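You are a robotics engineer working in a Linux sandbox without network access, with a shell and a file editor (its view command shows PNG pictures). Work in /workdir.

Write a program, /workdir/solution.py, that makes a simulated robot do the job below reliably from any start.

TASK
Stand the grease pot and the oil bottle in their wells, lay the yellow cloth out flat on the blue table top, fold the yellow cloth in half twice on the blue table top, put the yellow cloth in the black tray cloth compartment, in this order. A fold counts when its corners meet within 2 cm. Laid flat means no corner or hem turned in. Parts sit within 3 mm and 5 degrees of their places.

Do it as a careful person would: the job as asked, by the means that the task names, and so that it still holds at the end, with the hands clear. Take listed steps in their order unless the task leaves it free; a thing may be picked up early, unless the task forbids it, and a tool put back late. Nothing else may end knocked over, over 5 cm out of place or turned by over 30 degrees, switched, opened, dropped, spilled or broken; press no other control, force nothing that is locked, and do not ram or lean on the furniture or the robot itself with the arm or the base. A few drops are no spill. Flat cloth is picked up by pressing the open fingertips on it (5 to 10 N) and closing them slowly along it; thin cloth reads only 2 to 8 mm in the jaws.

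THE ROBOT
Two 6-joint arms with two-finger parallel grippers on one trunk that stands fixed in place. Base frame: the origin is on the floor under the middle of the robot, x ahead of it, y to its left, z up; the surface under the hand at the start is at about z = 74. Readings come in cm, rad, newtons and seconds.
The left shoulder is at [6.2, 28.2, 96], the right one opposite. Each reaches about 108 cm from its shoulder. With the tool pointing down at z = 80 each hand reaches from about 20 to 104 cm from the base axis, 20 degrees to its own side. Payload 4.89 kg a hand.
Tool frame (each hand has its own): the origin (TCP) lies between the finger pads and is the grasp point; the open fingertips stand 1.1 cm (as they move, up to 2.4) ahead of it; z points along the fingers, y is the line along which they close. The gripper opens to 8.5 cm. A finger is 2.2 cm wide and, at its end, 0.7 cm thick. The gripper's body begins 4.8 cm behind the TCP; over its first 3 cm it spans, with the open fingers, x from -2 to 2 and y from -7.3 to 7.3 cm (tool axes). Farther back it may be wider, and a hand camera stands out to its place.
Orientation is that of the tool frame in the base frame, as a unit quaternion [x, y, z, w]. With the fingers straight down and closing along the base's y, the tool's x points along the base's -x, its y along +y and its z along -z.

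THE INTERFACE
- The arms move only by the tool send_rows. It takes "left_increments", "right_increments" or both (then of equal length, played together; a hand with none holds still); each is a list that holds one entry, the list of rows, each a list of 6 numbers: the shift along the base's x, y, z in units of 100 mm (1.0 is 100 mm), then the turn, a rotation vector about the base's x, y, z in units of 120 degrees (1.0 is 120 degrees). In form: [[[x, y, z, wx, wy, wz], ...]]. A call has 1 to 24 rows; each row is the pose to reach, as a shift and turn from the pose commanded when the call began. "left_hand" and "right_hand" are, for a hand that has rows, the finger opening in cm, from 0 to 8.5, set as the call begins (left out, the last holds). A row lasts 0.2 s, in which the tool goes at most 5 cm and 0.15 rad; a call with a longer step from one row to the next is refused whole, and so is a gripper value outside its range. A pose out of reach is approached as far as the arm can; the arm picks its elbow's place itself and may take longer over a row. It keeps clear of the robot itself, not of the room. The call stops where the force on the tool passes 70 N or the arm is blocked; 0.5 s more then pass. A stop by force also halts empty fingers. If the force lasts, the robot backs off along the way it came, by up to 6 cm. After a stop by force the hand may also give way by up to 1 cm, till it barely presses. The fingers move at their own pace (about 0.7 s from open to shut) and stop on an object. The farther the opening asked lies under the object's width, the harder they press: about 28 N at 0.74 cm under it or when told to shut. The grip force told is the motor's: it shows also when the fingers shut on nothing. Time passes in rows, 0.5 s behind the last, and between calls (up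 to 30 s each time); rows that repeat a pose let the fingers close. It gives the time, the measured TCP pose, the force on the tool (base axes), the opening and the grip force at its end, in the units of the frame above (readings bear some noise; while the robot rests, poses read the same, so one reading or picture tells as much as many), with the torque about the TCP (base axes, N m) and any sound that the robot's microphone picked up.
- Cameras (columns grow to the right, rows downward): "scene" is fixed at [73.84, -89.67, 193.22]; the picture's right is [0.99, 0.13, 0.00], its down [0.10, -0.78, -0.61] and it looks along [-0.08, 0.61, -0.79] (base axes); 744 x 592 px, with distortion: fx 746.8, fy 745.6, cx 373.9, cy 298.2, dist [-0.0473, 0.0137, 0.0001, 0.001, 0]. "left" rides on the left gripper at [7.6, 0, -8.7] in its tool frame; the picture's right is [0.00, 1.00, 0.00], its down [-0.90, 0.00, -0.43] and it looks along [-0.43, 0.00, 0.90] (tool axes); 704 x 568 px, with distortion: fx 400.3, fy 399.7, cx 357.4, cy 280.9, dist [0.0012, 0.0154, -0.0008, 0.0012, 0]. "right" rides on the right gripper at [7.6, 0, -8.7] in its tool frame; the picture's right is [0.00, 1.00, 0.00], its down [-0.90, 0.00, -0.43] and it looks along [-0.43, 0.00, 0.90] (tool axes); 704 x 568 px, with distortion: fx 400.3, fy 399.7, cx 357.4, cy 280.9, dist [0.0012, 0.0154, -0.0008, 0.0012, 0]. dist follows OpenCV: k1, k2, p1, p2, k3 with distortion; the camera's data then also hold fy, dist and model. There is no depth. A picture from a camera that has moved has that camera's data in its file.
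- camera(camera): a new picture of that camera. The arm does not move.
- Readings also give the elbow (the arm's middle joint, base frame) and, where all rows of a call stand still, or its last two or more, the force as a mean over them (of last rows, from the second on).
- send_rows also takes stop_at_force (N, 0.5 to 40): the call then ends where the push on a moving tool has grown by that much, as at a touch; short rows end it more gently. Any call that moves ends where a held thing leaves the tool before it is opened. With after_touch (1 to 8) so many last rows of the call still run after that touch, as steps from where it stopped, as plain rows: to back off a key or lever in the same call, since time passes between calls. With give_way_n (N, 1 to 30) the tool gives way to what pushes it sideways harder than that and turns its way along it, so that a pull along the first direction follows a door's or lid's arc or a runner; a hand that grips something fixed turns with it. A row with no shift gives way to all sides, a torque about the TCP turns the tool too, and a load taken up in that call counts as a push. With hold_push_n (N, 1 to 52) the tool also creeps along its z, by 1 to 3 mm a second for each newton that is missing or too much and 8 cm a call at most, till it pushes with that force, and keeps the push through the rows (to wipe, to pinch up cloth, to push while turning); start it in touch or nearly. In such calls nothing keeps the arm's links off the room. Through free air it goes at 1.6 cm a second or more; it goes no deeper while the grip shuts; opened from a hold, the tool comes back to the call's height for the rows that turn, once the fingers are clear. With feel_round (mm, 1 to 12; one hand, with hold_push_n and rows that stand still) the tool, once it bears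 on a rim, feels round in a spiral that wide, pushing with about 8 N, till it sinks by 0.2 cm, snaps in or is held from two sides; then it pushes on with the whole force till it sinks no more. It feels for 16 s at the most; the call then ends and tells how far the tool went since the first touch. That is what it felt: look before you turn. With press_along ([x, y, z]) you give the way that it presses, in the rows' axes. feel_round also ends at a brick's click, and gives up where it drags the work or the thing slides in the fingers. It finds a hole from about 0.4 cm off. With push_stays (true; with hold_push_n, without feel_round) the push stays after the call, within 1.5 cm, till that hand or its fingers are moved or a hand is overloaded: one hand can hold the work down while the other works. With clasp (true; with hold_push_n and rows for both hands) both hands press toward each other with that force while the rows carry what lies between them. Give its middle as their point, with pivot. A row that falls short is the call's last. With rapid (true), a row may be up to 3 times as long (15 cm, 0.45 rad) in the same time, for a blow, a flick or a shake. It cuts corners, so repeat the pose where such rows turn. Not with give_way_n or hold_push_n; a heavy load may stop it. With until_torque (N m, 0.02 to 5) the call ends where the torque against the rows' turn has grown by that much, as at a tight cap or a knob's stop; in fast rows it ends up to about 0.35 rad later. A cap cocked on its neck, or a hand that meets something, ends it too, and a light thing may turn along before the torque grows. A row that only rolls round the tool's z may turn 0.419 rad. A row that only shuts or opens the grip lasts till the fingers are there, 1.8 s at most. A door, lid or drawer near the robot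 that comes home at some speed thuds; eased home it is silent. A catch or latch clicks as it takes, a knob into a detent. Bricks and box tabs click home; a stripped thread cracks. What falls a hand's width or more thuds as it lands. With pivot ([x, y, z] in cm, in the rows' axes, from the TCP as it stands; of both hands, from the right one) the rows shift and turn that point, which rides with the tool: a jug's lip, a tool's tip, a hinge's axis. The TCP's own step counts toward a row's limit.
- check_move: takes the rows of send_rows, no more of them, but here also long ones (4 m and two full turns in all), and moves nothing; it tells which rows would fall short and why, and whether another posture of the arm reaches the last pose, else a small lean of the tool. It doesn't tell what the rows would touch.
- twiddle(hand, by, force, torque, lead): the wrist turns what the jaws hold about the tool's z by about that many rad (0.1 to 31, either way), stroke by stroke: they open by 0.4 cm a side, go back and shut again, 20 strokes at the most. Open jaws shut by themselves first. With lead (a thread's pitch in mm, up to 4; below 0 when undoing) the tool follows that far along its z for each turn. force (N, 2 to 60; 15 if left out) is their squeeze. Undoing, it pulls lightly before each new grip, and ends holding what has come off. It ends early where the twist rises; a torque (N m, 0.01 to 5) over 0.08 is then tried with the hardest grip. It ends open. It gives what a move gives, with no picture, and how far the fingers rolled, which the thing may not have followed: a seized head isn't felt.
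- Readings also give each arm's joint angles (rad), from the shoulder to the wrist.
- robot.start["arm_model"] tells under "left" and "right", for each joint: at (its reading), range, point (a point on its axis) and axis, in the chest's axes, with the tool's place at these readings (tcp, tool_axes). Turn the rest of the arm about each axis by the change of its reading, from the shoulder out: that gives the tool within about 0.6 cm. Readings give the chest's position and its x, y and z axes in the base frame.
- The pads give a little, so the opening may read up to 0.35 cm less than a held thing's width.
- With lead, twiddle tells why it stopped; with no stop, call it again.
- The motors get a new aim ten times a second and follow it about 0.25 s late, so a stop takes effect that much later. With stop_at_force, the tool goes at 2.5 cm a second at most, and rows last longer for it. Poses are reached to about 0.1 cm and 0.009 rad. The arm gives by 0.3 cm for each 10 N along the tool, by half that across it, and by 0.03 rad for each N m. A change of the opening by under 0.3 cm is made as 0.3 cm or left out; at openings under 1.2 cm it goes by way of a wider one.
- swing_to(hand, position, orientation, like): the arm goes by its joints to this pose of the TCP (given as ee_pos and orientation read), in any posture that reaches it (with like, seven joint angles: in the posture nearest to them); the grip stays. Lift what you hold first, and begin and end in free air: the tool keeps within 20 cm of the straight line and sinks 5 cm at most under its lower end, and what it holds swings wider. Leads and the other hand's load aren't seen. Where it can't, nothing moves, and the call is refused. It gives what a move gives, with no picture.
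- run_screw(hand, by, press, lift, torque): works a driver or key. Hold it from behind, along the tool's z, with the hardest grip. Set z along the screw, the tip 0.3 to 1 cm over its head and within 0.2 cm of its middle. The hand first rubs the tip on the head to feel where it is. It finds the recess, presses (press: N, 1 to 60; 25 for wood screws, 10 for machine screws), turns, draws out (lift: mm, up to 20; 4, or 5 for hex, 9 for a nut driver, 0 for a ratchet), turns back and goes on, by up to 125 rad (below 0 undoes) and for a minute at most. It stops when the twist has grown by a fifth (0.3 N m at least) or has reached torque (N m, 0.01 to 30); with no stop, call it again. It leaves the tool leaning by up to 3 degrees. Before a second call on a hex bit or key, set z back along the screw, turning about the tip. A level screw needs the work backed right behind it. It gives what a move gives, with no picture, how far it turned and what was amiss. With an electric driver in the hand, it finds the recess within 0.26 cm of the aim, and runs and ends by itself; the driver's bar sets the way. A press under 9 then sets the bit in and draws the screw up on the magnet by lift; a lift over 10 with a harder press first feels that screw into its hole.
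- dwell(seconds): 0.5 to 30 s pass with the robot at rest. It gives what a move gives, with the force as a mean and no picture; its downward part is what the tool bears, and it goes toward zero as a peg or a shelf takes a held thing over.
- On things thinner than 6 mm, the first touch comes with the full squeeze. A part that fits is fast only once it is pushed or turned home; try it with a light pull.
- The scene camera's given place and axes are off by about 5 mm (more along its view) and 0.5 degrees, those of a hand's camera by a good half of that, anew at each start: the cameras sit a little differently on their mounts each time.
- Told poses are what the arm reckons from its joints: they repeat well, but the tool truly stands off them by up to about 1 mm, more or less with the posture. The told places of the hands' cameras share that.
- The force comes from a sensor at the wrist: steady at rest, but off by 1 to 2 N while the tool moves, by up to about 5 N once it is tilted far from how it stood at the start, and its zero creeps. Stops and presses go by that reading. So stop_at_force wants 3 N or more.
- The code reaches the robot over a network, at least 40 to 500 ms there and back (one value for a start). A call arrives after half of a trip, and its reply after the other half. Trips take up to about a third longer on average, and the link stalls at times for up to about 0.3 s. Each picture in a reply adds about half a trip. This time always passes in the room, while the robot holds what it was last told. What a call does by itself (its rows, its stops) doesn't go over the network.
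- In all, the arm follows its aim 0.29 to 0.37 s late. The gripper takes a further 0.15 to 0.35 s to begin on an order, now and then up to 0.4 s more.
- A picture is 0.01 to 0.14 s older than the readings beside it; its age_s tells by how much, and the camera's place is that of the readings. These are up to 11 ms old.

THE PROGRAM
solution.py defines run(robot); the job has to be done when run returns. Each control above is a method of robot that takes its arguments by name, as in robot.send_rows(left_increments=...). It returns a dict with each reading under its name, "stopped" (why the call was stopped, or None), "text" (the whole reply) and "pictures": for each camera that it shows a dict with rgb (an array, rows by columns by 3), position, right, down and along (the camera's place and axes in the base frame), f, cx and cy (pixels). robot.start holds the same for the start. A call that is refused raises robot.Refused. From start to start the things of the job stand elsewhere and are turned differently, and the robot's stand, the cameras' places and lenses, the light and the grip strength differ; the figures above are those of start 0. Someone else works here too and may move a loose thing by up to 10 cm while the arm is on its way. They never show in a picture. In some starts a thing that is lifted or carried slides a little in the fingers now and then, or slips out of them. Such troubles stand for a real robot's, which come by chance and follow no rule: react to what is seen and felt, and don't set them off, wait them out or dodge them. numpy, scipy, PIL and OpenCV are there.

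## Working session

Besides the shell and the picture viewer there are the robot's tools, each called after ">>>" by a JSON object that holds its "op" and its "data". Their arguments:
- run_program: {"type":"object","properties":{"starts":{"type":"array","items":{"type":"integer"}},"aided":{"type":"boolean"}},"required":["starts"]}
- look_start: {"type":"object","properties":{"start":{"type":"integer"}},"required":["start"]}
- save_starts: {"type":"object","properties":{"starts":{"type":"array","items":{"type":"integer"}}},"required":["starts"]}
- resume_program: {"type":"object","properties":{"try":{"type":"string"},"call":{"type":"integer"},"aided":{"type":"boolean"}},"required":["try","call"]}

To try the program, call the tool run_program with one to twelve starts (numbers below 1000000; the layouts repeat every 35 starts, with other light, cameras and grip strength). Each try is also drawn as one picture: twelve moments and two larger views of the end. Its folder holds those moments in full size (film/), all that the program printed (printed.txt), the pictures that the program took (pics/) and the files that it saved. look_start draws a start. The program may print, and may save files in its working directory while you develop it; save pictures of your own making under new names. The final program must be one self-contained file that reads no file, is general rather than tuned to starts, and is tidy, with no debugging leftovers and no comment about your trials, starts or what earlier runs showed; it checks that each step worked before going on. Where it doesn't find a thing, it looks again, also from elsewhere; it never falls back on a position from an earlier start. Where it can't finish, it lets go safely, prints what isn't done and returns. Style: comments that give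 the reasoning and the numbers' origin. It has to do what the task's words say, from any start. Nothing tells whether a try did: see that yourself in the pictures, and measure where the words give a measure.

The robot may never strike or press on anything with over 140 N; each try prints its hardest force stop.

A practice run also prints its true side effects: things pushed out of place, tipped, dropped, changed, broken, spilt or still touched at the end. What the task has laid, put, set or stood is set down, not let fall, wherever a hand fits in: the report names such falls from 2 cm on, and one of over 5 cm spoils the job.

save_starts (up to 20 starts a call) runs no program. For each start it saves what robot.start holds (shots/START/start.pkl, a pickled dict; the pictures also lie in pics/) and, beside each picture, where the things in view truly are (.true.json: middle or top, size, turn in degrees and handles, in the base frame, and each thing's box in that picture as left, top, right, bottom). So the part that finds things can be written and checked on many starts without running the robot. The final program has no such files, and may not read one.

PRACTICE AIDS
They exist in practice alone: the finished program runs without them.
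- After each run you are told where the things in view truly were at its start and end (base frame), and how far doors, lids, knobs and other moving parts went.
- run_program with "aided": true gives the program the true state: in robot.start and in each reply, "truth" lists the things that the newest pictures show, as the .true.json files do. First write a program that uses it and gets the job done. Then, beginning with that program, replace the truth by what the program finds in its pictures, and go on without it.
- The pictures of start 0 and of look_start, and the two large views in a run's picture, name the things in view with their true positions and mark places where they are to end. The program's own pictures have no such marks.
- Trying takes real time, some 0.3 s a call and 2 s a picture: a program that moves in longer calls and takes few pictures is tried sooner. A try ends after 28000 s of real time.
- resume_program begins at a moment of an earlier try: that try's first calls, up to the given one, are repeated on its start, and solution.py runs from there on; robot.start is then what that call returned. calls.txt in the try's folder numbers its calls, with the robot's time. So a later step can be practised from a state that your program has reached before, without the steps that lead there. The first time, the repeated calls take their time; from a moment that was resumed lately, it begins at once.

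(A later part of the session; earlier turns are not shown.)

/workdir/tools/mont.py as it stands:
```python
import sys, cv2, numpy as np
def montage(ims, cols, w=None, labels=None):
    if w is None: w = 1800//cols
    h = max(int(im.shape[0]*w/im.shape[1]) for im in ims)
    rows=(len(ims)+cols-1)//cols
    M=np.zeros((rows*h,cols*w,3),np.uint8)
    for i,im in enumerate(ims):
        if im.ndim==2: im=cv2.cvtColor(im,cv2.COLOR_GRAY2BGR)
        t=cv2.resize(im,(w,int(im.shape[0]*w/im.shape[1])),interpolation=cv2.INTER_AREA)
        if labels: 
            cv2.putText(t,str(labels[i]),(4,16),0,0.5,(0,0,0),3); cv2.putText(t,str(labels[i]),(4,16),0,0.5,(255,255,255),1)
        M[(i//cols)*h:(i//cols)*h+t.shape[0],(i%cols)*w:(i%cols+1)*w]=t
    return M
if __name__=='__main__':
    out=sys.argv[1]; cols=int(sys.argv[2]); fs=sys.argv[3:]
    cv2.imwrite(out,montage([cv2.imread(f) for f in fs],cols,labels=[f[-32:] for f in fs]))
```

```bash
cd /workdir; cat tools/seq.py tools/off.py tmp/pp.py tools/dig.sh; ls runs/029_start140 runs/029_start140/*.pkl | head -70; cat dev/r2.py
```

```text
"seq.py COLS WIDTH PATTERN run_start... : top views of the pictures that match, with the true corners"
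exec(open('/workdir/tools/off.py').read())
cols,w,pat=int(sys.argv[1]),int(sys.argv[2]),sys.argv[3]; ims=[];lab=[]
for a in sys.argv[4:]:
    a,_,sl=a.partition(':'); fs=sorted(glob.glob(f'/workdir/runs/{a}/p*{pat}*.pkl'))
    if sl: fs=eval(f'fs[{sl}]')
    for f in fs if isinstance(fs,list) else [fs]:
        s=shot(f); t=s.truth.get('yellow cloth')
        if not t: continue
        c=np.array(t['own_corners']); size=float(os.environ.get('SIZE',46))
        v=TopView(s,t['centre'][:2],size,74.15,w/size); im=img(v)
        for k,q in enumerate(c):
            cv2.circle(im,px(v,q),3,(0,0,255),1); cv2.putText(im,f'{k}'+(' %.1f'%(q[2]-74.1) if q[2]>74.25 else ''),px(v,q+[-0.5,0.5,0]),0,0.4,(0,0,200),1)
        ims.append(im); lab.append(a.split('start')[-1]+' '+os.path.basename(f)[:4]+' %.2f'%t['lies_open'])
show(ims,cols,w=w,labels=lab)
"offline: the program's parts, and saved pictures as Shots"
import sys,glob,pickle,os
sys.path.insert(0,'/workdir/tools')
from pk import load
from mont import montage
for _f in ('a_core','b_vision','c_bench','d_parts','e_cloth','f_fold'):
    if os.path.exists(f'/workdir/dev/{_f}.py'): exec(compile(open(f'/workdir/dev/{_f}.py').read(),_f,'exec'))
np.set_printoptions(precision=2,suppress=True,linewidth=200)
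class _R: pass
def shot(f,mount=None):
    d=load(f); r=_R(); r.start=d['reply']; b=Body(r); h='left' if '_left_' in os.path.basename(f) else 'right'
    s=Shot(d['pic'],b.at(h),b.gap(h),np.array(d.get('mount',np.zeros(6))) if mount is None else mount); s.hand=h; s.file=f; s.pose=b.at(h)
    s.truth={t['name']:t for t in d.get('truth') or []}
    return s
def shots(g): return [shot(f) for f in sorted(glob.glob(g))]
def runs(n): return sorted(glob.glob(f'/workdir/runs/{n}_*'),key=lambda d:int(d.split('start')[-1].split('_')[0]))
def img(v): return (np.clip(v.rgb[:,:,::-1],0,1)*255*np.where(v.seen,1,0.4)[...,None]).astype(np.uint8).copy()
def px(v,xy): return tuple(int(round(t)) for t in ((np.asarray(xy)[:2]-v.origin)*v.scale)[::-1])
def show(ims,cols,w=None,labels=None): cv2.imwrite('/workdir/tmp/m.jpg',montage(ims,cols,labels=labels or ['']*len(ims),**({'w':w} if w else {})))
exec(open('/workdir/tools/off.py').read())
import sys
ims=[];lab=[]
for a in sys.argv[2:]:
    r,_,sl=a.partition(':'); fs=sorted(glob.glob(f'/workdir/runs/{r}/p*{sys.argv[1]}*.pkl'))
    for f in eval(f'fs[{sl or ":"}]'):
        d=load(f); im=np.asarray(d['pic']['rgb'])[:,:,::-1]; h='left' if '_left_' in os.path.basename(f) else 'right'
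        ims.append(im[230:480,210:510].copy()); lab.append(r.split('start')[-1]+' '+os.path.basename(f)[:6]+' %.2f'%d['reply'][h+'_finger_gap'])
show(ims,6,w=300,labels=lab)
#!/bin/bash
# dig.sh RUN PATTERN [WIDTH]
cd /workdir; for d in $(ls -d runs/$1_* | sort -t t -k3 -n); do echo "== $(basename $d | sed 's/.*start//') $(grep -oE '^   #[0-9]+ \[ *[0-9]+\] t=[0-9.]+' $d/log.txt | tail -1)"; grep -E "^($2|.*Trouble|.*Error)" $d/log.txt | grep -v "raise " | cut -c1-${3:-140}; done
runs/029_start140/p002_left_survey-calibrate-main.pkl
runs/029_start140/p003_right_survey-calibrate-main.pkl
runs/029_start140/p005_left_calibrate-main.pkl
runs/029_start140/p007_left_calibrate-main.pkl
runs/029_start140/p009_left_calibrate-main.pkl
runs/029_start140/p011_left_calibrate-main.pkl
runs/029_start140/p013_left_calibrate-main.pkl
runs/029_start140/p015_right_calibrate-main.pkl
runs/029_start140/p017_right_calibrate-main.pkl
runs/029_start140/p019_right_calibrate-main.pkl
runs/029_start140/p021_right_calibrate-main.pkl
runs/029_start140/p023_right_calibrate-main.pkl
runs/029_start140/p025_left_find_parts-stand_in_well.pkl
runs/029_start140/p027_left_find_tray-stand_in_well.pkl
runs/029_start140/p029_left_pick_up-stand_in_well.pkl
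runs/029_start140/p032_left_pick_up-stand_in_well-main.pkl
runs/029_start140/p034_left_find_parts-stand_in_well.pkl
runs/029_start140/p036_left_find_tray-stand_in_well.pkl
runs/029_start140/p038_left_pick_up-stand_in_well.pkl
runs/029_start140/p041_left_pick_up-stand_in_well-main.pkl
runs/029_start140/p046_left_carried.pkl
runs/029_start140/p055_left_find_tray-in_well.pkl
runs/029_start140/p057_left_find_parts-stand_in_well.pkl
runs/029_start140/p059_left_find_parts-stand_in_well.pkl
runs/029_start140/p061_left_find_tray-stand_in_well.pkl
runs/029_start140/p063_left_pick_up-stand_in_well.pkl
runs/029_start140/p066_left_pick_up-stand_in_well-main.pkl
runs/029_start140/p071_left_carried.pkl
runs/029_start140/p080_left_find_tray-in_well.pkl
runs/029_start140/p082_right_find_cloth-lay_flat.pkl
runs/029_start140/p084_left_lies_as_seen-<genexpr>-hover.pkl
runs/029_start140/p085_right_lies_as_seen-<genexpr>-hover.pkl
runs/029_start140/p094_right_find_cloth-lay_flat.pkl
runs/029_start140/p097_left_lies_as_seen-<genexpr>-hover.pkl
runs/029_start140/p098_right_lies_as_seen-<genexpr>-hover.pkl
runs/029_start140/p112_right_find_cloth-lay_flat.pkl
runs/029_start140/p114_right_find_cloth-lay_flat.pkl
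runs/029_start140/p116_left_lies_as_seen-<genexpr>-hover.pkl
runs/029_start140/p117_right_lies_as_seen-<genexpr>-hover.pkl
runs/029_start140/p132_right_find_cloth-lay_flat.pkl
runs/029_start140/p135_left_lies_as_seen-<genexpr>-hover.pkl
runs/029_start140/p136_right_lies_as_seen-<genexpr>-hover.pkl
runs/029_start140/p149_right_find_cloth-lay_flat.pkl
runs/029_start140/p152_left_lies_as_seen-<genexpr>-hover.pkl
runs/029_start140/p153_right_lies_as_seen-<genexpr>-hover.pkl
runs/029_start140/p168_right_find_cloth-lay_flat.pkl
runs/029_start140/p171_left_lies_as_seen-<genexpr>-hover.pkl
runs/029_start140/p172_right_lies_as_seen-<genexpr>-hover.pkl
runs/029_start140/p182_right_find_cloth-lay_flat.pkl
runs/029_start140/p184_left_lies_as_seen-<genexpr>-hover.pkl
runs/029_start140/p185_right_lies_as_seen-<genexpr>-hover.pkl
runs/029_start140/p199_right_find_cloth-main.pkl
runs/029_start140/p202_left_lies_as_seen-<genexpr>-hover.pkl
runs/029_start140/p228_right_find_cloth-main.pkl
runs/029_start140/p230_left_lies_as_seen-take_by_nose-main.pkl
runs/029_start140/p243_left_down.pkl
runs/029_start140/p247_left_find_cloth-main.pkl

runs/029_start140:
calls.txt
film
film.png
log.txt
p002_left_survey-calibrate-main.pkl
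p003_right_survey-calibrate-main.pkl
p005_left_calibrate-main.pkl
p007_left_calibrate-main.pkl
p009_left_calibrate-main.pkl
p011_left_calibrate-main.pkl
p013_left_calibrate-main.pkl
def stroke(bench, cloth, start, end, push=3, pin_at=None):
    body = bench.body; way = unit(end - start); best = None
    for hand, ht, pin_back, pin_side in itertools.product(HANDS, (-1, 0, 1), (18, 24), (0, -6, 6)):
        pin = start - pin_back * way + pin_side * left_of(way)
        if cloth.depth_of(pin) < 2: continue
        yaw = closing_along(way, ht * np.pi); o = other(hand)
        ways = {hand: [on_table(hand, start, yaw), on_table(hand, end, yaw)], o: [on_table(o, pin, -SIDE[o] * 1.0)] * 2}
        if passable(bench, ways):
            cost = sum(np.linalg.norm(p[4:]) for w in ways.values() for p in w) * 10 + abs(pin_side) / 6 - min(clearance(ways['left'][0], ways['right'][0]), 8) / 4
            if best is None or cost < best[0]: best = cost, ways
    ways = best[1]
    bench.travel({h: raised(w[0], 6) for h, w in ways.items()}, dict.fromkeys(HANDS, 1.3))
    press_on(body, {h: w[0] for h, w in ways.items()}, 1.3, push)
    body.move({h: body.at(h) + (w[1] - w[0]) for h, w in ways.items()}, speed=0.7, hold_push_n=push)
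    body.move({h: raised(body.at(h), 6) for h in HANDS})
def see(bench, near):
    cloth = find_cloth(bench, near); q, missing, dents = quadrangle(cloth)
    print(round(cloth.area), missing.round(1), own_offsets(q))
    return cloth, q, missing
def run(robot):
    bench = restore(robot, f'026_start{START()}')
    cloth, q, missing = see(bench, np.array([56, bench.tray.origin[1] - 33]))
    for k in np.argsort(-missing)[:2]:
        if missing[k] < 1.1: continue
        way = unit(q[k] - cloth.middle)
        stroke(bench, cloth, q[k] - 7 * way, q[k] + 1.5 * way)
        cloth, q2, m2 = see(bench, cloth.middle)
        if m2[np.argmin(np.linalg.norm(q2 - q[k], axis=1))] > 1.1:
            # drag the folded tip inwards
            hand = bench.nearer(q[k]); p = on_table(hand, q[k] - 3.0 * way, closing_along(left_of(way), 0))
            bench.travel({hand: raised(p, 6)}, {hand: 1.3}); press_on(bench.body, {hand: p}, 1.3, 4)
            bench.body.move({hand: bench.body.at(hand) + [*(-4 * way), 0, 0, 0, 0]}, speed=0.7, hold_push_n=4)
            bench.body.move({hand: raised(bench.body.at(hand), 6)}); print('inwards')
            cloth, q2, m2 = see(bench, cloth.middle)
        q = np.array([q2[np.argmin(np.linalg.norm(q2 - c, axis=1))] for c in q])
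```

```bash
cd /workdir; python3 tools/seq.py 4 400 find_cloth 029_start140:-4: 029_start141:-4: 029_start144:-4: 029_start145:-4:; tools/dig.sh 029 'FOLD1|STACK' 200
```

```text
== 140    #246 [ 1017] t=513.0
FOLD1 plan (0, 0, 1, 0.7) [[-0.7, 0.01], [-0.7, 0.01]] [[0.0, 0.0], [0.0, 0.0]]
FOLD1 [-0.8  1.3  1.6] [0.2 0.4 1.6]
STACK fold2 3d 5.6 xy 5.0 [(0, [0.4, -1.2, 1.4]), (3, [0.8, -0.8, 0.0]), (2, [-2.4, 2.6, 0.0]), (1, [1.3, -0.7, 2.6])]
STACK down 3d 4.5 xy 4.1 [(0, [0.5, -1.0, 1.1]), (3, [0.1, -0.9, 0.4]), (2, [-1.6, 2.5, 0.4]), (1, [1.1, -0.5, 2.5])]
STACK end 3d 4.5 xy 4.0 [(0, [0.4, -1.0, 1.1]), (3, [0.1, -0.9, 0.4]), (2, [-1.6, 2.5, 0.4]), (1, [1.1, -0.5, 2.5])]
== 141    #320 [  965] t=573.7
FOLD1 plan (5, 0, 1, 0.7) [[-0.7, 0.01], [-0.7, 0.01]] [[0.0, 0.0], [0.0, 0.0]]
FOLD1 [-3.1 -0.5  0.6] [-0.1 -0.7  0. ]
STACK fold2 3d 3.3 xy 3.3 [(0, [0.1, -0.6, 0.0]), (1, [1.7, -0.3, 0.0]), (2, [-1.4, 0.8, 0.0]), (3, [-0.2, 0.1, 0.4])]
STACK down 3d 3.3 xy 3.3 [(0, [0.1, -0.4, 0.4]), (1, [1.6, -0.4, 0.4]), (2, [-1.5, 0.8, 0.4]), (3, [-0.3, 0.1, 0.8])]
STACK end 3d 3.3 xy 3.3 [(0, [0.2, -0.4, 0.4]), (1, [1.6, -0.4, 0.4]), (2, [-1.5, 0.8, 0.4]), (3, [-0.3, 0.1, 0.8])]
== 144    #210 [  942] t=444.0
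FOLD1 plan (0, 0, 1, 0.7) [[-0.7, 0.0], [-0.7, 0.0]] [[0.0, 0.0], [0.0, 0.0]]
FOLD1 [0.2 0.8 1.2] [-0.7  0.6  1.2]
STACK fold2 3d 2.7 xy 2.4 [(0, [-0.5, -0.8, 1.0]), (1, [1.0, -0.5, 0.0]), (2, [0.6, 0.8, 0.0]), (3, [-1.2, 0.5, 1.2])]
STACK down 3d 2.6 xy 2.2 [(0, [-0.1, -0.2, 2.2]), (1, [0.9, -0.7, 0.9]), (2, [-0.2, 0.1, 0.4]), (3, [-0.6, 0.9, 2.3])]
STACK end 3d 2.7 xy 2.3 [(0, [-0.1, -0.2, 2.1]), (1, [0.9, -0.7, 0.8]), (2, [-0.2, 0.1, 0.4]), (3, [-0.7, 0.9, 2.2])]
== 145    #178 [  670] t=338.1
FOLD1 plan (0, 0, -1, 0.7) [[0.7, -0.0], [0.7, -0.0]] [[0.0, 0.0], [0.0, 0.0]]
FOLD1 [-0.4 -0.4 -0.1] [ 0.3 -1.4 -1.6]
STACK fold2 3d 5.7 xy 5.2 [(3, [-1.6, 0.2, 3.0]), (2, [0.7, 2.2, 2.3]), (1, [0.5, 0.5, 0.6]), (0, [0.6, -3.0, 0.0])]
STACK down 3d 4.8 xy 4.3 [(3, [-1.5, 1.2, 2.5]), (2, [0.2, 0.5, 0.4]), (1, [0.5, 0.7, 0.4]), (0, [0.9, -2.4, 0.4])]
STACK end 3d 4.8 xy 4.3 [(3, [-1.5, 1.2, 2.5]), (2, [0.2, 0.5, 0.4]), (1, [0.5, 0.8, 0.4]), (0, [0.9, -2.4, 0.4])]
== 146    #190 [  747] t=405.8
FOLD1 plan (0, 0, 1, 0.7) [[-0.7, 0.0], [-0.7, 0.0]] [[0.0, 0.0], [0.0, 0.0]]
FOLD1 [ 1.  -0.1  2.1] [0.6 0.1 1.2]
STACK fold2 3d 4.0 xy 3.8 [(0, [-1.0, 0.4, 2.2]), (3, [0.5, -2.6, 0.7]), (2, [0.2, 1.2, 0.0]), (1, [0.4, 0.8, 2.8])]
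STACK down 3d 4.3 xy 4.2 [(0, [-0.6, 1.2, 1.6]), (3, [1.0, -1.9, 1.5]), (2, [-0.4, -1.4, 0.4]), (1, [0.2, 2.2, 2.4])]
STACK end 3d 4.2 xy 4.1 [(0, [-0.7, 1.2, 1.6]), (3, [1.0, -1.8, 1.4]), (2, [-0.4, -1.4, 0.4]), (1, [0.1, 2.2, 2.4])]
== 147    #304 [ 1124] t=629.2
<run_path>.Trouble: the cloth does not come to lie flat
<run_path>.Trouble: the cloth does not come to lie flat
== 152    #274 [ 1220] t=665.4
<run_path>.Trouble: the cloth does not come to lie flat
<run_path>.Trouble: the cloth does not come to lie flat
== 153    #332 [ 1155] t=661.8
<run_path>.Trouble: the cloth does not come to lie flat
<run_path>.Trouble: the cloth does not come to lie flat
== 164    #288 [ 1290] t=679.8
FOLD1 plan (0, 0, -1, 0.7) [[0.7, 0.0], [0.7, 0.0]] [[0.0, 0.0], [0.0, 0.0]]
FOLD1 [ 0.2 -1.3 -1.9] [-2.5 -0.7 -0.9]
STACK fold2 3d 2.7 xy 2.7 [(1, [0.6, 1.3, 1.2]), (2, [1.1, -0.9, 0.0]), (3, [-0.5, -0.4, 1.2]), (0, [-1.4, 0.1, 0.5])]
STACK down 3d 2.9 xy 2.9 [(1, [0.9, 1.3, 1.5]), (2, [1.0, -1.3, 0.4]), (3, [-0.4, -0.3, 1.6]), (0, [-1.4, 0.3, 0.8])]
STACK end 3d 2.9 xy 2.9 [(1, [0.9, 1.3, 1.5]), (2, [1.0, -1.3, 0.4]), (3, [-0.4, -0.2, 1.6]), (0, [-1.4, 0.2, 0.8])]
== 165    #297 [ 1216] t=721.1
<run_path>.Trouble: the cloth does not come to lie flat
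<run_path>.Trouble: the cloth does not come to lie flat
== 169    #188 [  802] t=368.6
FOLD1 plan (0, 0, 1, 0.7) [[-0.7, 0.0], [-0.7, 0.0]] [[0.0, 0.0], [0.0, 0.0]]
FOLD1 [-0.4 -0.6  0.2] [-1.3 -1.2  0. ]
STACK fold2 3d 3.3 xy 3.3 [(3, [0.0, 1.4, 0.4]), (2, [0.7, -1.9, 0.0]), (1, [0.5, 0.1, 0.0]), (0, [-1.4, 0.4, 0.2])]
STACK down 3d 3.8 xy 3.8 [(3, [0.7, 1.8, 0.7]), (2, [0.2, -2.0, 0.4]), (1, [-0.1, -0.5, 0.4]), (0, [-0.7, 0.7, 1.0])]
STACK end 3d 3.7 xy 3.7 [(3, [0.7, 1.7, 0.7]), (2, [0.2, -2.0, 0.4]), (1, [-0.1, -0.5, 0.4]), (0, [-0.8, 0.7, 0.9])]
== 173    #194 [  802] t=413.7
FOLD1 plan (0, 0, -1, 0.7) [[0.7, -0.0], [0.7, -0.0]] [[0.0, 0.0], [0.0, 0.0]]
FOLD1 [-0.8  0.2  0.1] [ 0.3 -4.8 -1.9]
STACK fold2 3d 3.7 xy 2.3 [(1, [-0.2, 0.7, 3.3]), (2, [0.5, 0.8, 0.1]), (3, [-1.2, -0.8, 0.0]), (0, [0.8, -0.7, 0.8])]
STACK down 3d 3.9 xy 2.9 [(1, [-0.7, 1.3, 2.9]), (2, [0.7, 0.0, 0.4]), (3, [-0.2, -1.6, 0.4]), (0, [0.3, 0.2, 1.0])]
STACK end 3d 3.9 xy 3.0 [(1, [-0.8, 1.3, 2.9]), (2, [0.6, 0.0, 0.4]), (3, [-0.2, -1.6, 0.4]), (0, [0.3, 0.2, 1.0])]
```

View /workdir/tmp/m.jpg

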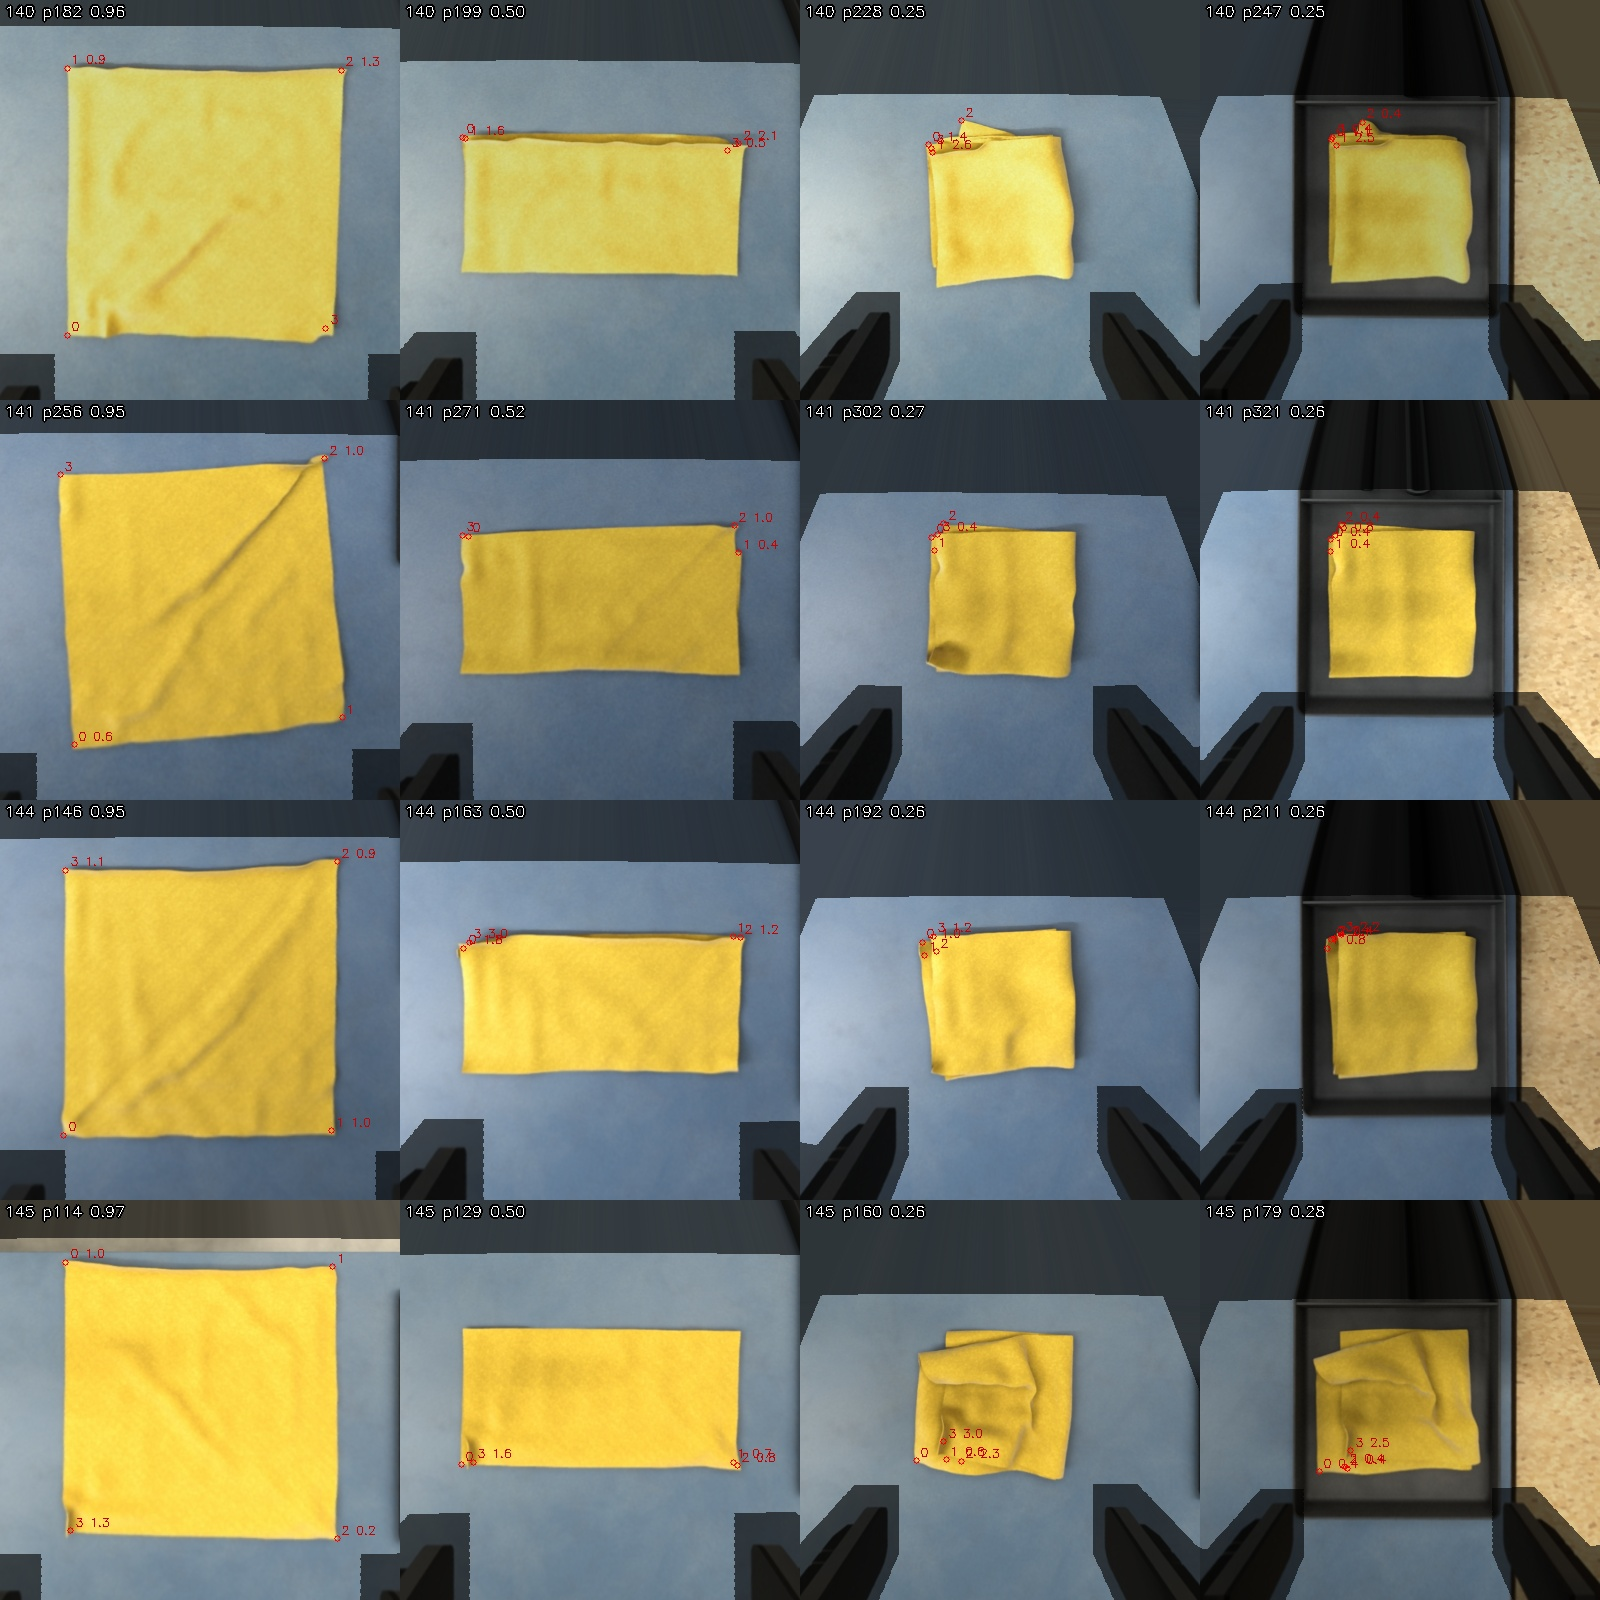

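```bash
cd /workdir; python3 tools/seq.py 5 330 find_cloth 029_start147::5 029_start152::5 029_start153::5 029_start165::5; tools/dig.sh 029 'PAIR' 150 | awk '/^==/{n=0; print; next} n++<3' | sed -n '1,60p'
```

```text
== 140    #246 [ 1017] t=513.0
PAIR 1.77 [([59.2, -11.7], 1.4, '3:0.3'), ([50.1, 8.7], 12.0, '2:3.6')] -0.4
PAIR 2.21 [([59.3, -11.8], 2.0, '3:0.4'), ([58.9, 7.0], 12.0, '1:5.6')] -0.0
PAIR 1.19 [([66.8, -15.1], 1.0, '0:0.2'), ([44.4, -26.8], 7.8, '3:0.2')] 1.1
== 141    #320 [  965] t=573.7
PAIR 1.59 [([35.6, -28.0], 3.6, '3:0.6'), ([51.2, -11.3], 4.3, '2:0.3')] 0.7
PAIR 2.81 [([55.2, -26.9], 5.8, '0:0.9'), ([50.8, -11.1], 6.5, '2:0.3')] -0.3
PAIR 3.13 [([50.9, -11.0], 6.2, '2:0.3'), ([48.4, -26.8], 8.2, '0:5.6')] 0.2
== 144    #210 [  942] t=444.0
PAIR 0.79 [([47.9, -15.6], 1.0, '3:0.0'), ([61.2, -2.0], 3.8, '0:4.6')] 0.8
PAIR 0.03 [([65.2, -12.1], 1.2, '2:0.2'), ([37.4, 1.1], 3.2, '0:3.1')] -1.1
PAIR 0.73 [([58.5, -2.6], 1.7, '3:0.4'), ([31.6, 3.0], 4.8, '0:0.3')] -1.4
== 145    #178 [  670] t=338.1
PAIR 0.89 [([64.4, -23.2], 1.1, '3:0.1'), ([65.5, -2.1], 4.7, '2:2.0')] 0.1
PAIR -0.74 [([67.9, -3.1], 1.1, '1:0.2'), ([70.0, -34.7], 1.2, '0:0.3')] -0.1
== 146    #190 [  747] t=405.8
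PAIR 1.75 [([47.3, -11.5], 1.1, '3:0.1'), ([57.7, 8.6], 11.9, '2:0.3')] 0.5
PAIR -0.74 [([69.5, -24.9], 0.8, '0:0.1'), ([74.5, 6.3], 1.0, '1:0.2')] 0.2
PAIR -0.72 [([44.2, 9.0], 1.0, '2:0.3'), ([74.6, 6.1], 1.4, '1:0.2')] -1.5
== 147    #304 [ 1124] t=629.2
PAIR 1.5 [([69.7, -22.7], 1.0, '3:0.3'), ([81.0, -6.7], 8.0, '2:3.1')] 0.6
PAIR 0.22 [([65.9, -9.1], 1.0, '0:0.1'), ([47.1, -28.3], 3.2, '3:0.4')] 0.8
PAIR 0.08 [([46.5, -28.2], 1.6, '3:0.9'), ([44.7, 0.4], 2.9, '1:5.2')] -0.1
== 152    #274 [ 1220] t=665.4
PAIR 0.37 [([61.6, -17.3], 1.6, '3:1.1'), ([66.6, 4.7], 2.8, '2:0.3')] 0.2
PAIR 1.03 [([66.3, 4.9], 2.1, '2:0.3'), ([73.8, -13.1], 3.5, '0:3.4')] -0.4
PAIR 0.92 [([62.1, -18.6], 2.6, '1:0.2'), ([40.0, -39.5], 4.4, '0:1.0')] 0.8
== 153    #332 [ 1155] t=661.8
PAIR 1.58 [([67.7, -7.8], 3.4, '2:7.1'), ([66.0, -28.5], 4.1, '3:0.3')] 0.1
PAIR -0.52 [([69.6, -28.6], 0.5, '0:0.3'), ([54.7, -6.4], 1.1, '1:0.3')] -0.6
PAIR -0.71 [([41.4, -5.5], 1.0, '1:0.1'), ([71.9, -5.3], 1.2, '2:0.3')] 1.6
== 164    #288 [ 1290] t=679.8
PAIR 1.18 [([58.2, -46.9], 0.8, '3:0.1'), ([60.6, -26.7], 6.0, '2:7.2')] 0.1
PAIR 1.53 [([41.4, -41.8], 1.8, '3:1.2'), ([73.2, -44.7], 12.0, '0:5.0')] -1.5
PAIR -0.72 [([66.8, -34.6], 1.1, '2:0.3'), ([57.6, -63.7], 1.2, '1:0.3')] 0.3
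== 165    #297 [ 1216] t=721.1
PAIR 1.01 [([45.4, -44.2], 1.2, '3:0.3'), ([55.2, -35.9], 3.5, '0:2.7')] 0.9
PAIR -0.74 [([70.8, -50.4], 0.8, '2:0.2'), ([62.9, -20.1], 1.3, '1:0.0')] -0.3
PAIR -0.74 [([70.6, -25.2], 1.3, '0:0.3'), ([39.3, -25.5], 1.5, '1:0.4')] 1.6
== 169    #188 [  802] t=368.6
PAIR 1.24 [([46.9, -12.4], 2.3, '3:0.8'), ([62.5, -3.0], 3.8, '0:2.9')] 1.0
PAIR -0.58 [([68.2, -17.1], 1.3, '2:0.2'), ([40.9, -26.1], 1.6, '3:2.2')] 1.3
PAIR -0.65 [([70.5, 2.3], 1.0, '1:0.2'), ([66.9, -26.7], 1.3, '0:0.3')] 0.1
== 173    #194 [  802] t=413.7
PAIR -0.32 [([64.3, 12.2], 1.1, '2:0.3'), ([66.8, -10.3], 1.2, '3:0.1')] -0.1
PAIR -0.74 [([72.7, 8.5], 0.7, '1:0.3'), ([73.9, -22.7], 0.8, '0:0.1')] -0.0
PAIR -0.74 [([78.1, -21.5], 0.5, '3:1.0'), ([46.5, -22.5], 1.2, '0:0.2')] 1.5
```

View /workdir/tmp/m.jpg

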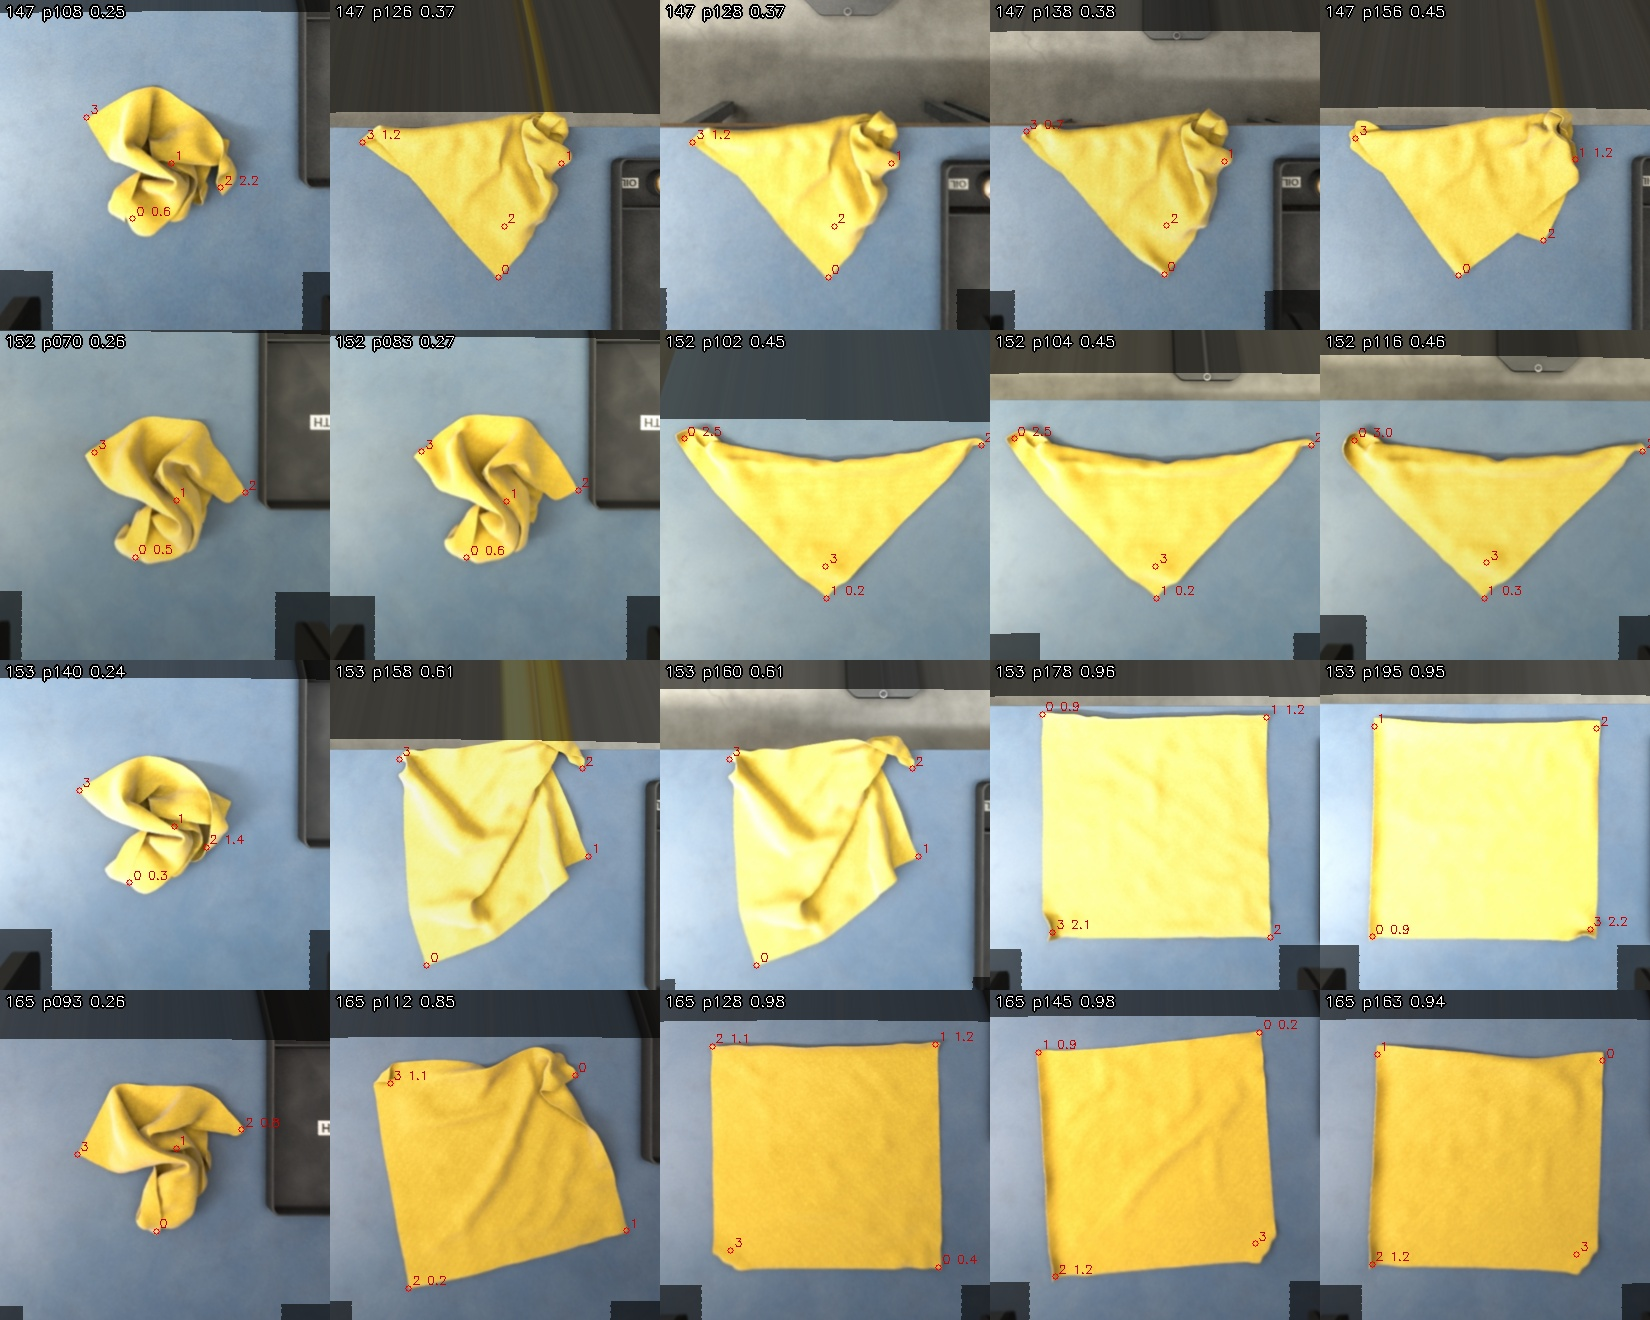

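```bash
cd /workdir; cat dev/e19.py; grep -n -A22 "def pat\|def release\|def let_go" dev/x_*.py | head -90; cat dev/t_flat.py
```

```text
def own(): return np.array(TRUTH['yellow cloth']['own_corners'])
def see(bench, near, tag):
    cloth = find_cloth(bench, near, 46); q, missing, dents = quadrangle(cloth)
    log('SEE', tag, round(cloth.area), missing.round(1), dents.round(1), own_offsets(q))
    return cloth, q
def relay(bench, q, far, kind, depth, gap, flip, release):
    body = bench.body; m = q.mean(0); o = np.argsort(q[:, 0]); idx = sorted(o[2:] if far else o[:2], key=lambda k: -q[k, 1])
    e = unit(q[idx[0]] - q[idx[1]]); n = left_of(e) * np.sign(left_of(e) @ (m - q[idx[0]]))
    body_way = 1.0 if (flip or not far) else -1.0   # where the cloth lies from the hands at the end
    G, hang, end, out = {}, {}, {}, {}
    for h, k in zip(HANDS, idx):
        side = -SIDE[h] * e; diag = unit(n + side); prefer = -SIDE[h] * 1.57
        xy, close = {'diag': (depth * diag, diag), 'across': (depth * diag, left_of(diag)), 'along': (depth * side + 1.2 * n, side), 'hem': (depth * n + 1.3 * side, n)}[kind]
        yaw = closing_along(close, prefer if kind != 'along' else 0); G[h] = on_table(h, q[k] + xy, yaw)
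        base = yaw + wrap(np.pi / 2 - heading(e))
        twist = wrap(heading(n) - heading(diag)) if kind == 'diag' else 0
        hang[h] = base + twist; end[h] = hang[h] if release == 'pat' else base + 2 * twist * flip
        out[h] = unit([-body_way, SIDE[h] * (kind != 'hem')])
    bench.travel({h: raised(p, 8) for h, p in G.items()}, dict.fromkeys(HANDS, gap))
    press_on(body, G, gap, 6); body.set_jaws(dict.fromkeys(HANDS, 0)); gaps = [body.gap(h) for h in HANDS]
    for h in HANDS: body.picture(h, 'pinched')
    if min(gaps) < 0.09:
        body.set_jaws(dict.fromkeys(HANDS, 3)); log('RELAY empty', gaps); return []
    W = bench.tray.origin[1] - 33.5; w = dist(G['left'][:2], G['right'][:2]) - 1.5
    x0, x1 = (82, 44) if body_way > 0 else (39, 77)
    def at(x, z, w, Y): return {h: within_reach(h, pose((x, W + SIDE[h] * w / 2), TABLE_Z + z, Y[h])) for h in HANDS}
    def go(Q, speed): body.follow({h: [p[h] for p in Q] for h in HANDS}, speed=speed)
    xg = G['left'][0]; s = -body_way
    go([{h: raised(G[h], 6) + [*(2 * n - SIDE[h] * 0.5 * e), 0, 0, 0, 0] for h in HANDS}, at(xg + 9 * n[0], 25, w, hang), at(x0 + 8 * s, 36, w, hang)], 3)
    body.move(at(x0 + 8 * s, 36, 40, hang), speed=0.5, stop_at_force=3.5)
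    w2 = dist(body.at('left')[:2], body.at('right')[:2]); gaps += [body.gap(h) for h in HANDS]; log('TAUT', round(w2, 1), round(w + 1.5, 1))
    w = min(w2 - 0.8, w + 4)
    go([at(x0, 33, w, hang)], 2)
    half = {h: (hang[h] + end[h]) / 2 for h in HANDS}
    go([at(x0 + 5 * s, 27, w, hang), at((x0 + x1) / 2, 15.5, w, hang), at(x1 - 6 * s, 4, w, half), at(x1, 1.3 if release == 'reverse' else 0.6, w, end)], 2.5)
    body.picture('left', 'held'); P = {h: body.at(h) for h in HANDS}
    def by(xy, z): return {h: pose(P[h][:2] + xy * out[h], TABLE_Z + z, P[h][3], P[h][4:]) for h in HANDS}
    if release == 'pat':
        body.set_jaws(dict.fromkeys(HANDS, 3)); body.move(by(0, 6)); body.move(by(0, 3), jaws=dict.fromkeys(HANDS, 0)); body.move(by(0, -0.5), speed=0.5, stop_at_force=4)
    elif release == 'sweep':
        body.set_jaws(dict.fromkeys(HANDS, 2)); go([by(0, 0.33), by(4.5, 0.33)], 0.6)
    else:
        body.move(by(-0.5, -0.5), speed=0.4, stop_at_force=4); body.stay(HANDS, 2, dict.fromkeys(HANDS, 1.3)); body.stay(HANDS, 2, hold_push_n=4)
        body.stay(HANDS, 4, dict.fromkeys(HANDS, gap + 0.5), hold_push_n=4)
    body.move({h: raised(body.at(h), 7) for h in HANDS})
    for h in HANDS: body.picture(h, 'released')
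    log('RELAY', gaps); return idx
VAR = [('diag', 1.2, 3, 1, 'pat'), ('diag', 1.2, 3, 1, 'sweep'), ('diag', 1.6, 3, 1, 'sweep'), ('diag', 1.6, 3, 0, 'sweep'),
       ('diag', 2.6, 3, 0, 'reverse'), ('diag', 2.2, 2.2, 0, 'reverse'), ('diag', 3.3, 3, 0, 'reverse'), ('across', 2.4, 2.5, 0, 'reverse'),
       ('along', 2.3, 2.5, 0, 'reverse'), ('hem', 2.3, 2.5, 0, 'reverse'), ('hem', 1.3, 2.5, 1, 'sweep'), ('diag', 0.8, 3.5, 1, 'sweep')]
def main(robot):
    bench = Bench(Body(robot)); DEV['bench'] = bench; _remember(robot.start); body = bench.body
    bench.calibrate(); v = VAR[(START() // 35) % 12]; log('VAR', v)
    cloth = find_cloth(bench, (bench.low + bench.high) / 2 + [-5, -3]); c = own()[:, :2]
    pair = [Corner(c[k], unit(cloth.middle - c[k]), 1) for k in (2, 3)]
    styles = list(itertools.product((-1, 0, 1), (0,)))
    lay = [l for l in sorted((Lay(bench, cloth, pair, both) for both in itertools.product(styles, repeat=2)), key=lambda l: l.cost) if l.possible(bench)][0]
    bench.travel({h: raised(p, 10) for h, p in lay.grips.items()}, dict.fromkeys(HANDS, 3))
    if not pinch(body, lay.grips, 3): return
    spread(body, lay); near = np.array([58, bench.tray.origin[1] - 33.5])
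    cloth, q = see(bench, near, 'first')
    for k in range(4):
        if cloth.area < 880: break
        relay(bench, q, v[3] or k % 2 == 0, *v); cloth, q = see(bench, near, k)
def run(robot): stage(main, robot)
def stage(f, *a):
    try: return f(*a)
    except Exception:
        import traceback; log(traceback.format_exc()); print('EXC', traceback.format_exc()[-90:])
def run(robot):
    bench = Bench(Body(robot)); DEV['bench'] = bench
    bench.calibrate()
    for part in PARTS: stage(stand_in_well, bench, part)
    log('PARTS DONE')
    stage(lay_flat, bench, (bench.low + bench.high) / 2 + [-5, -3])
```

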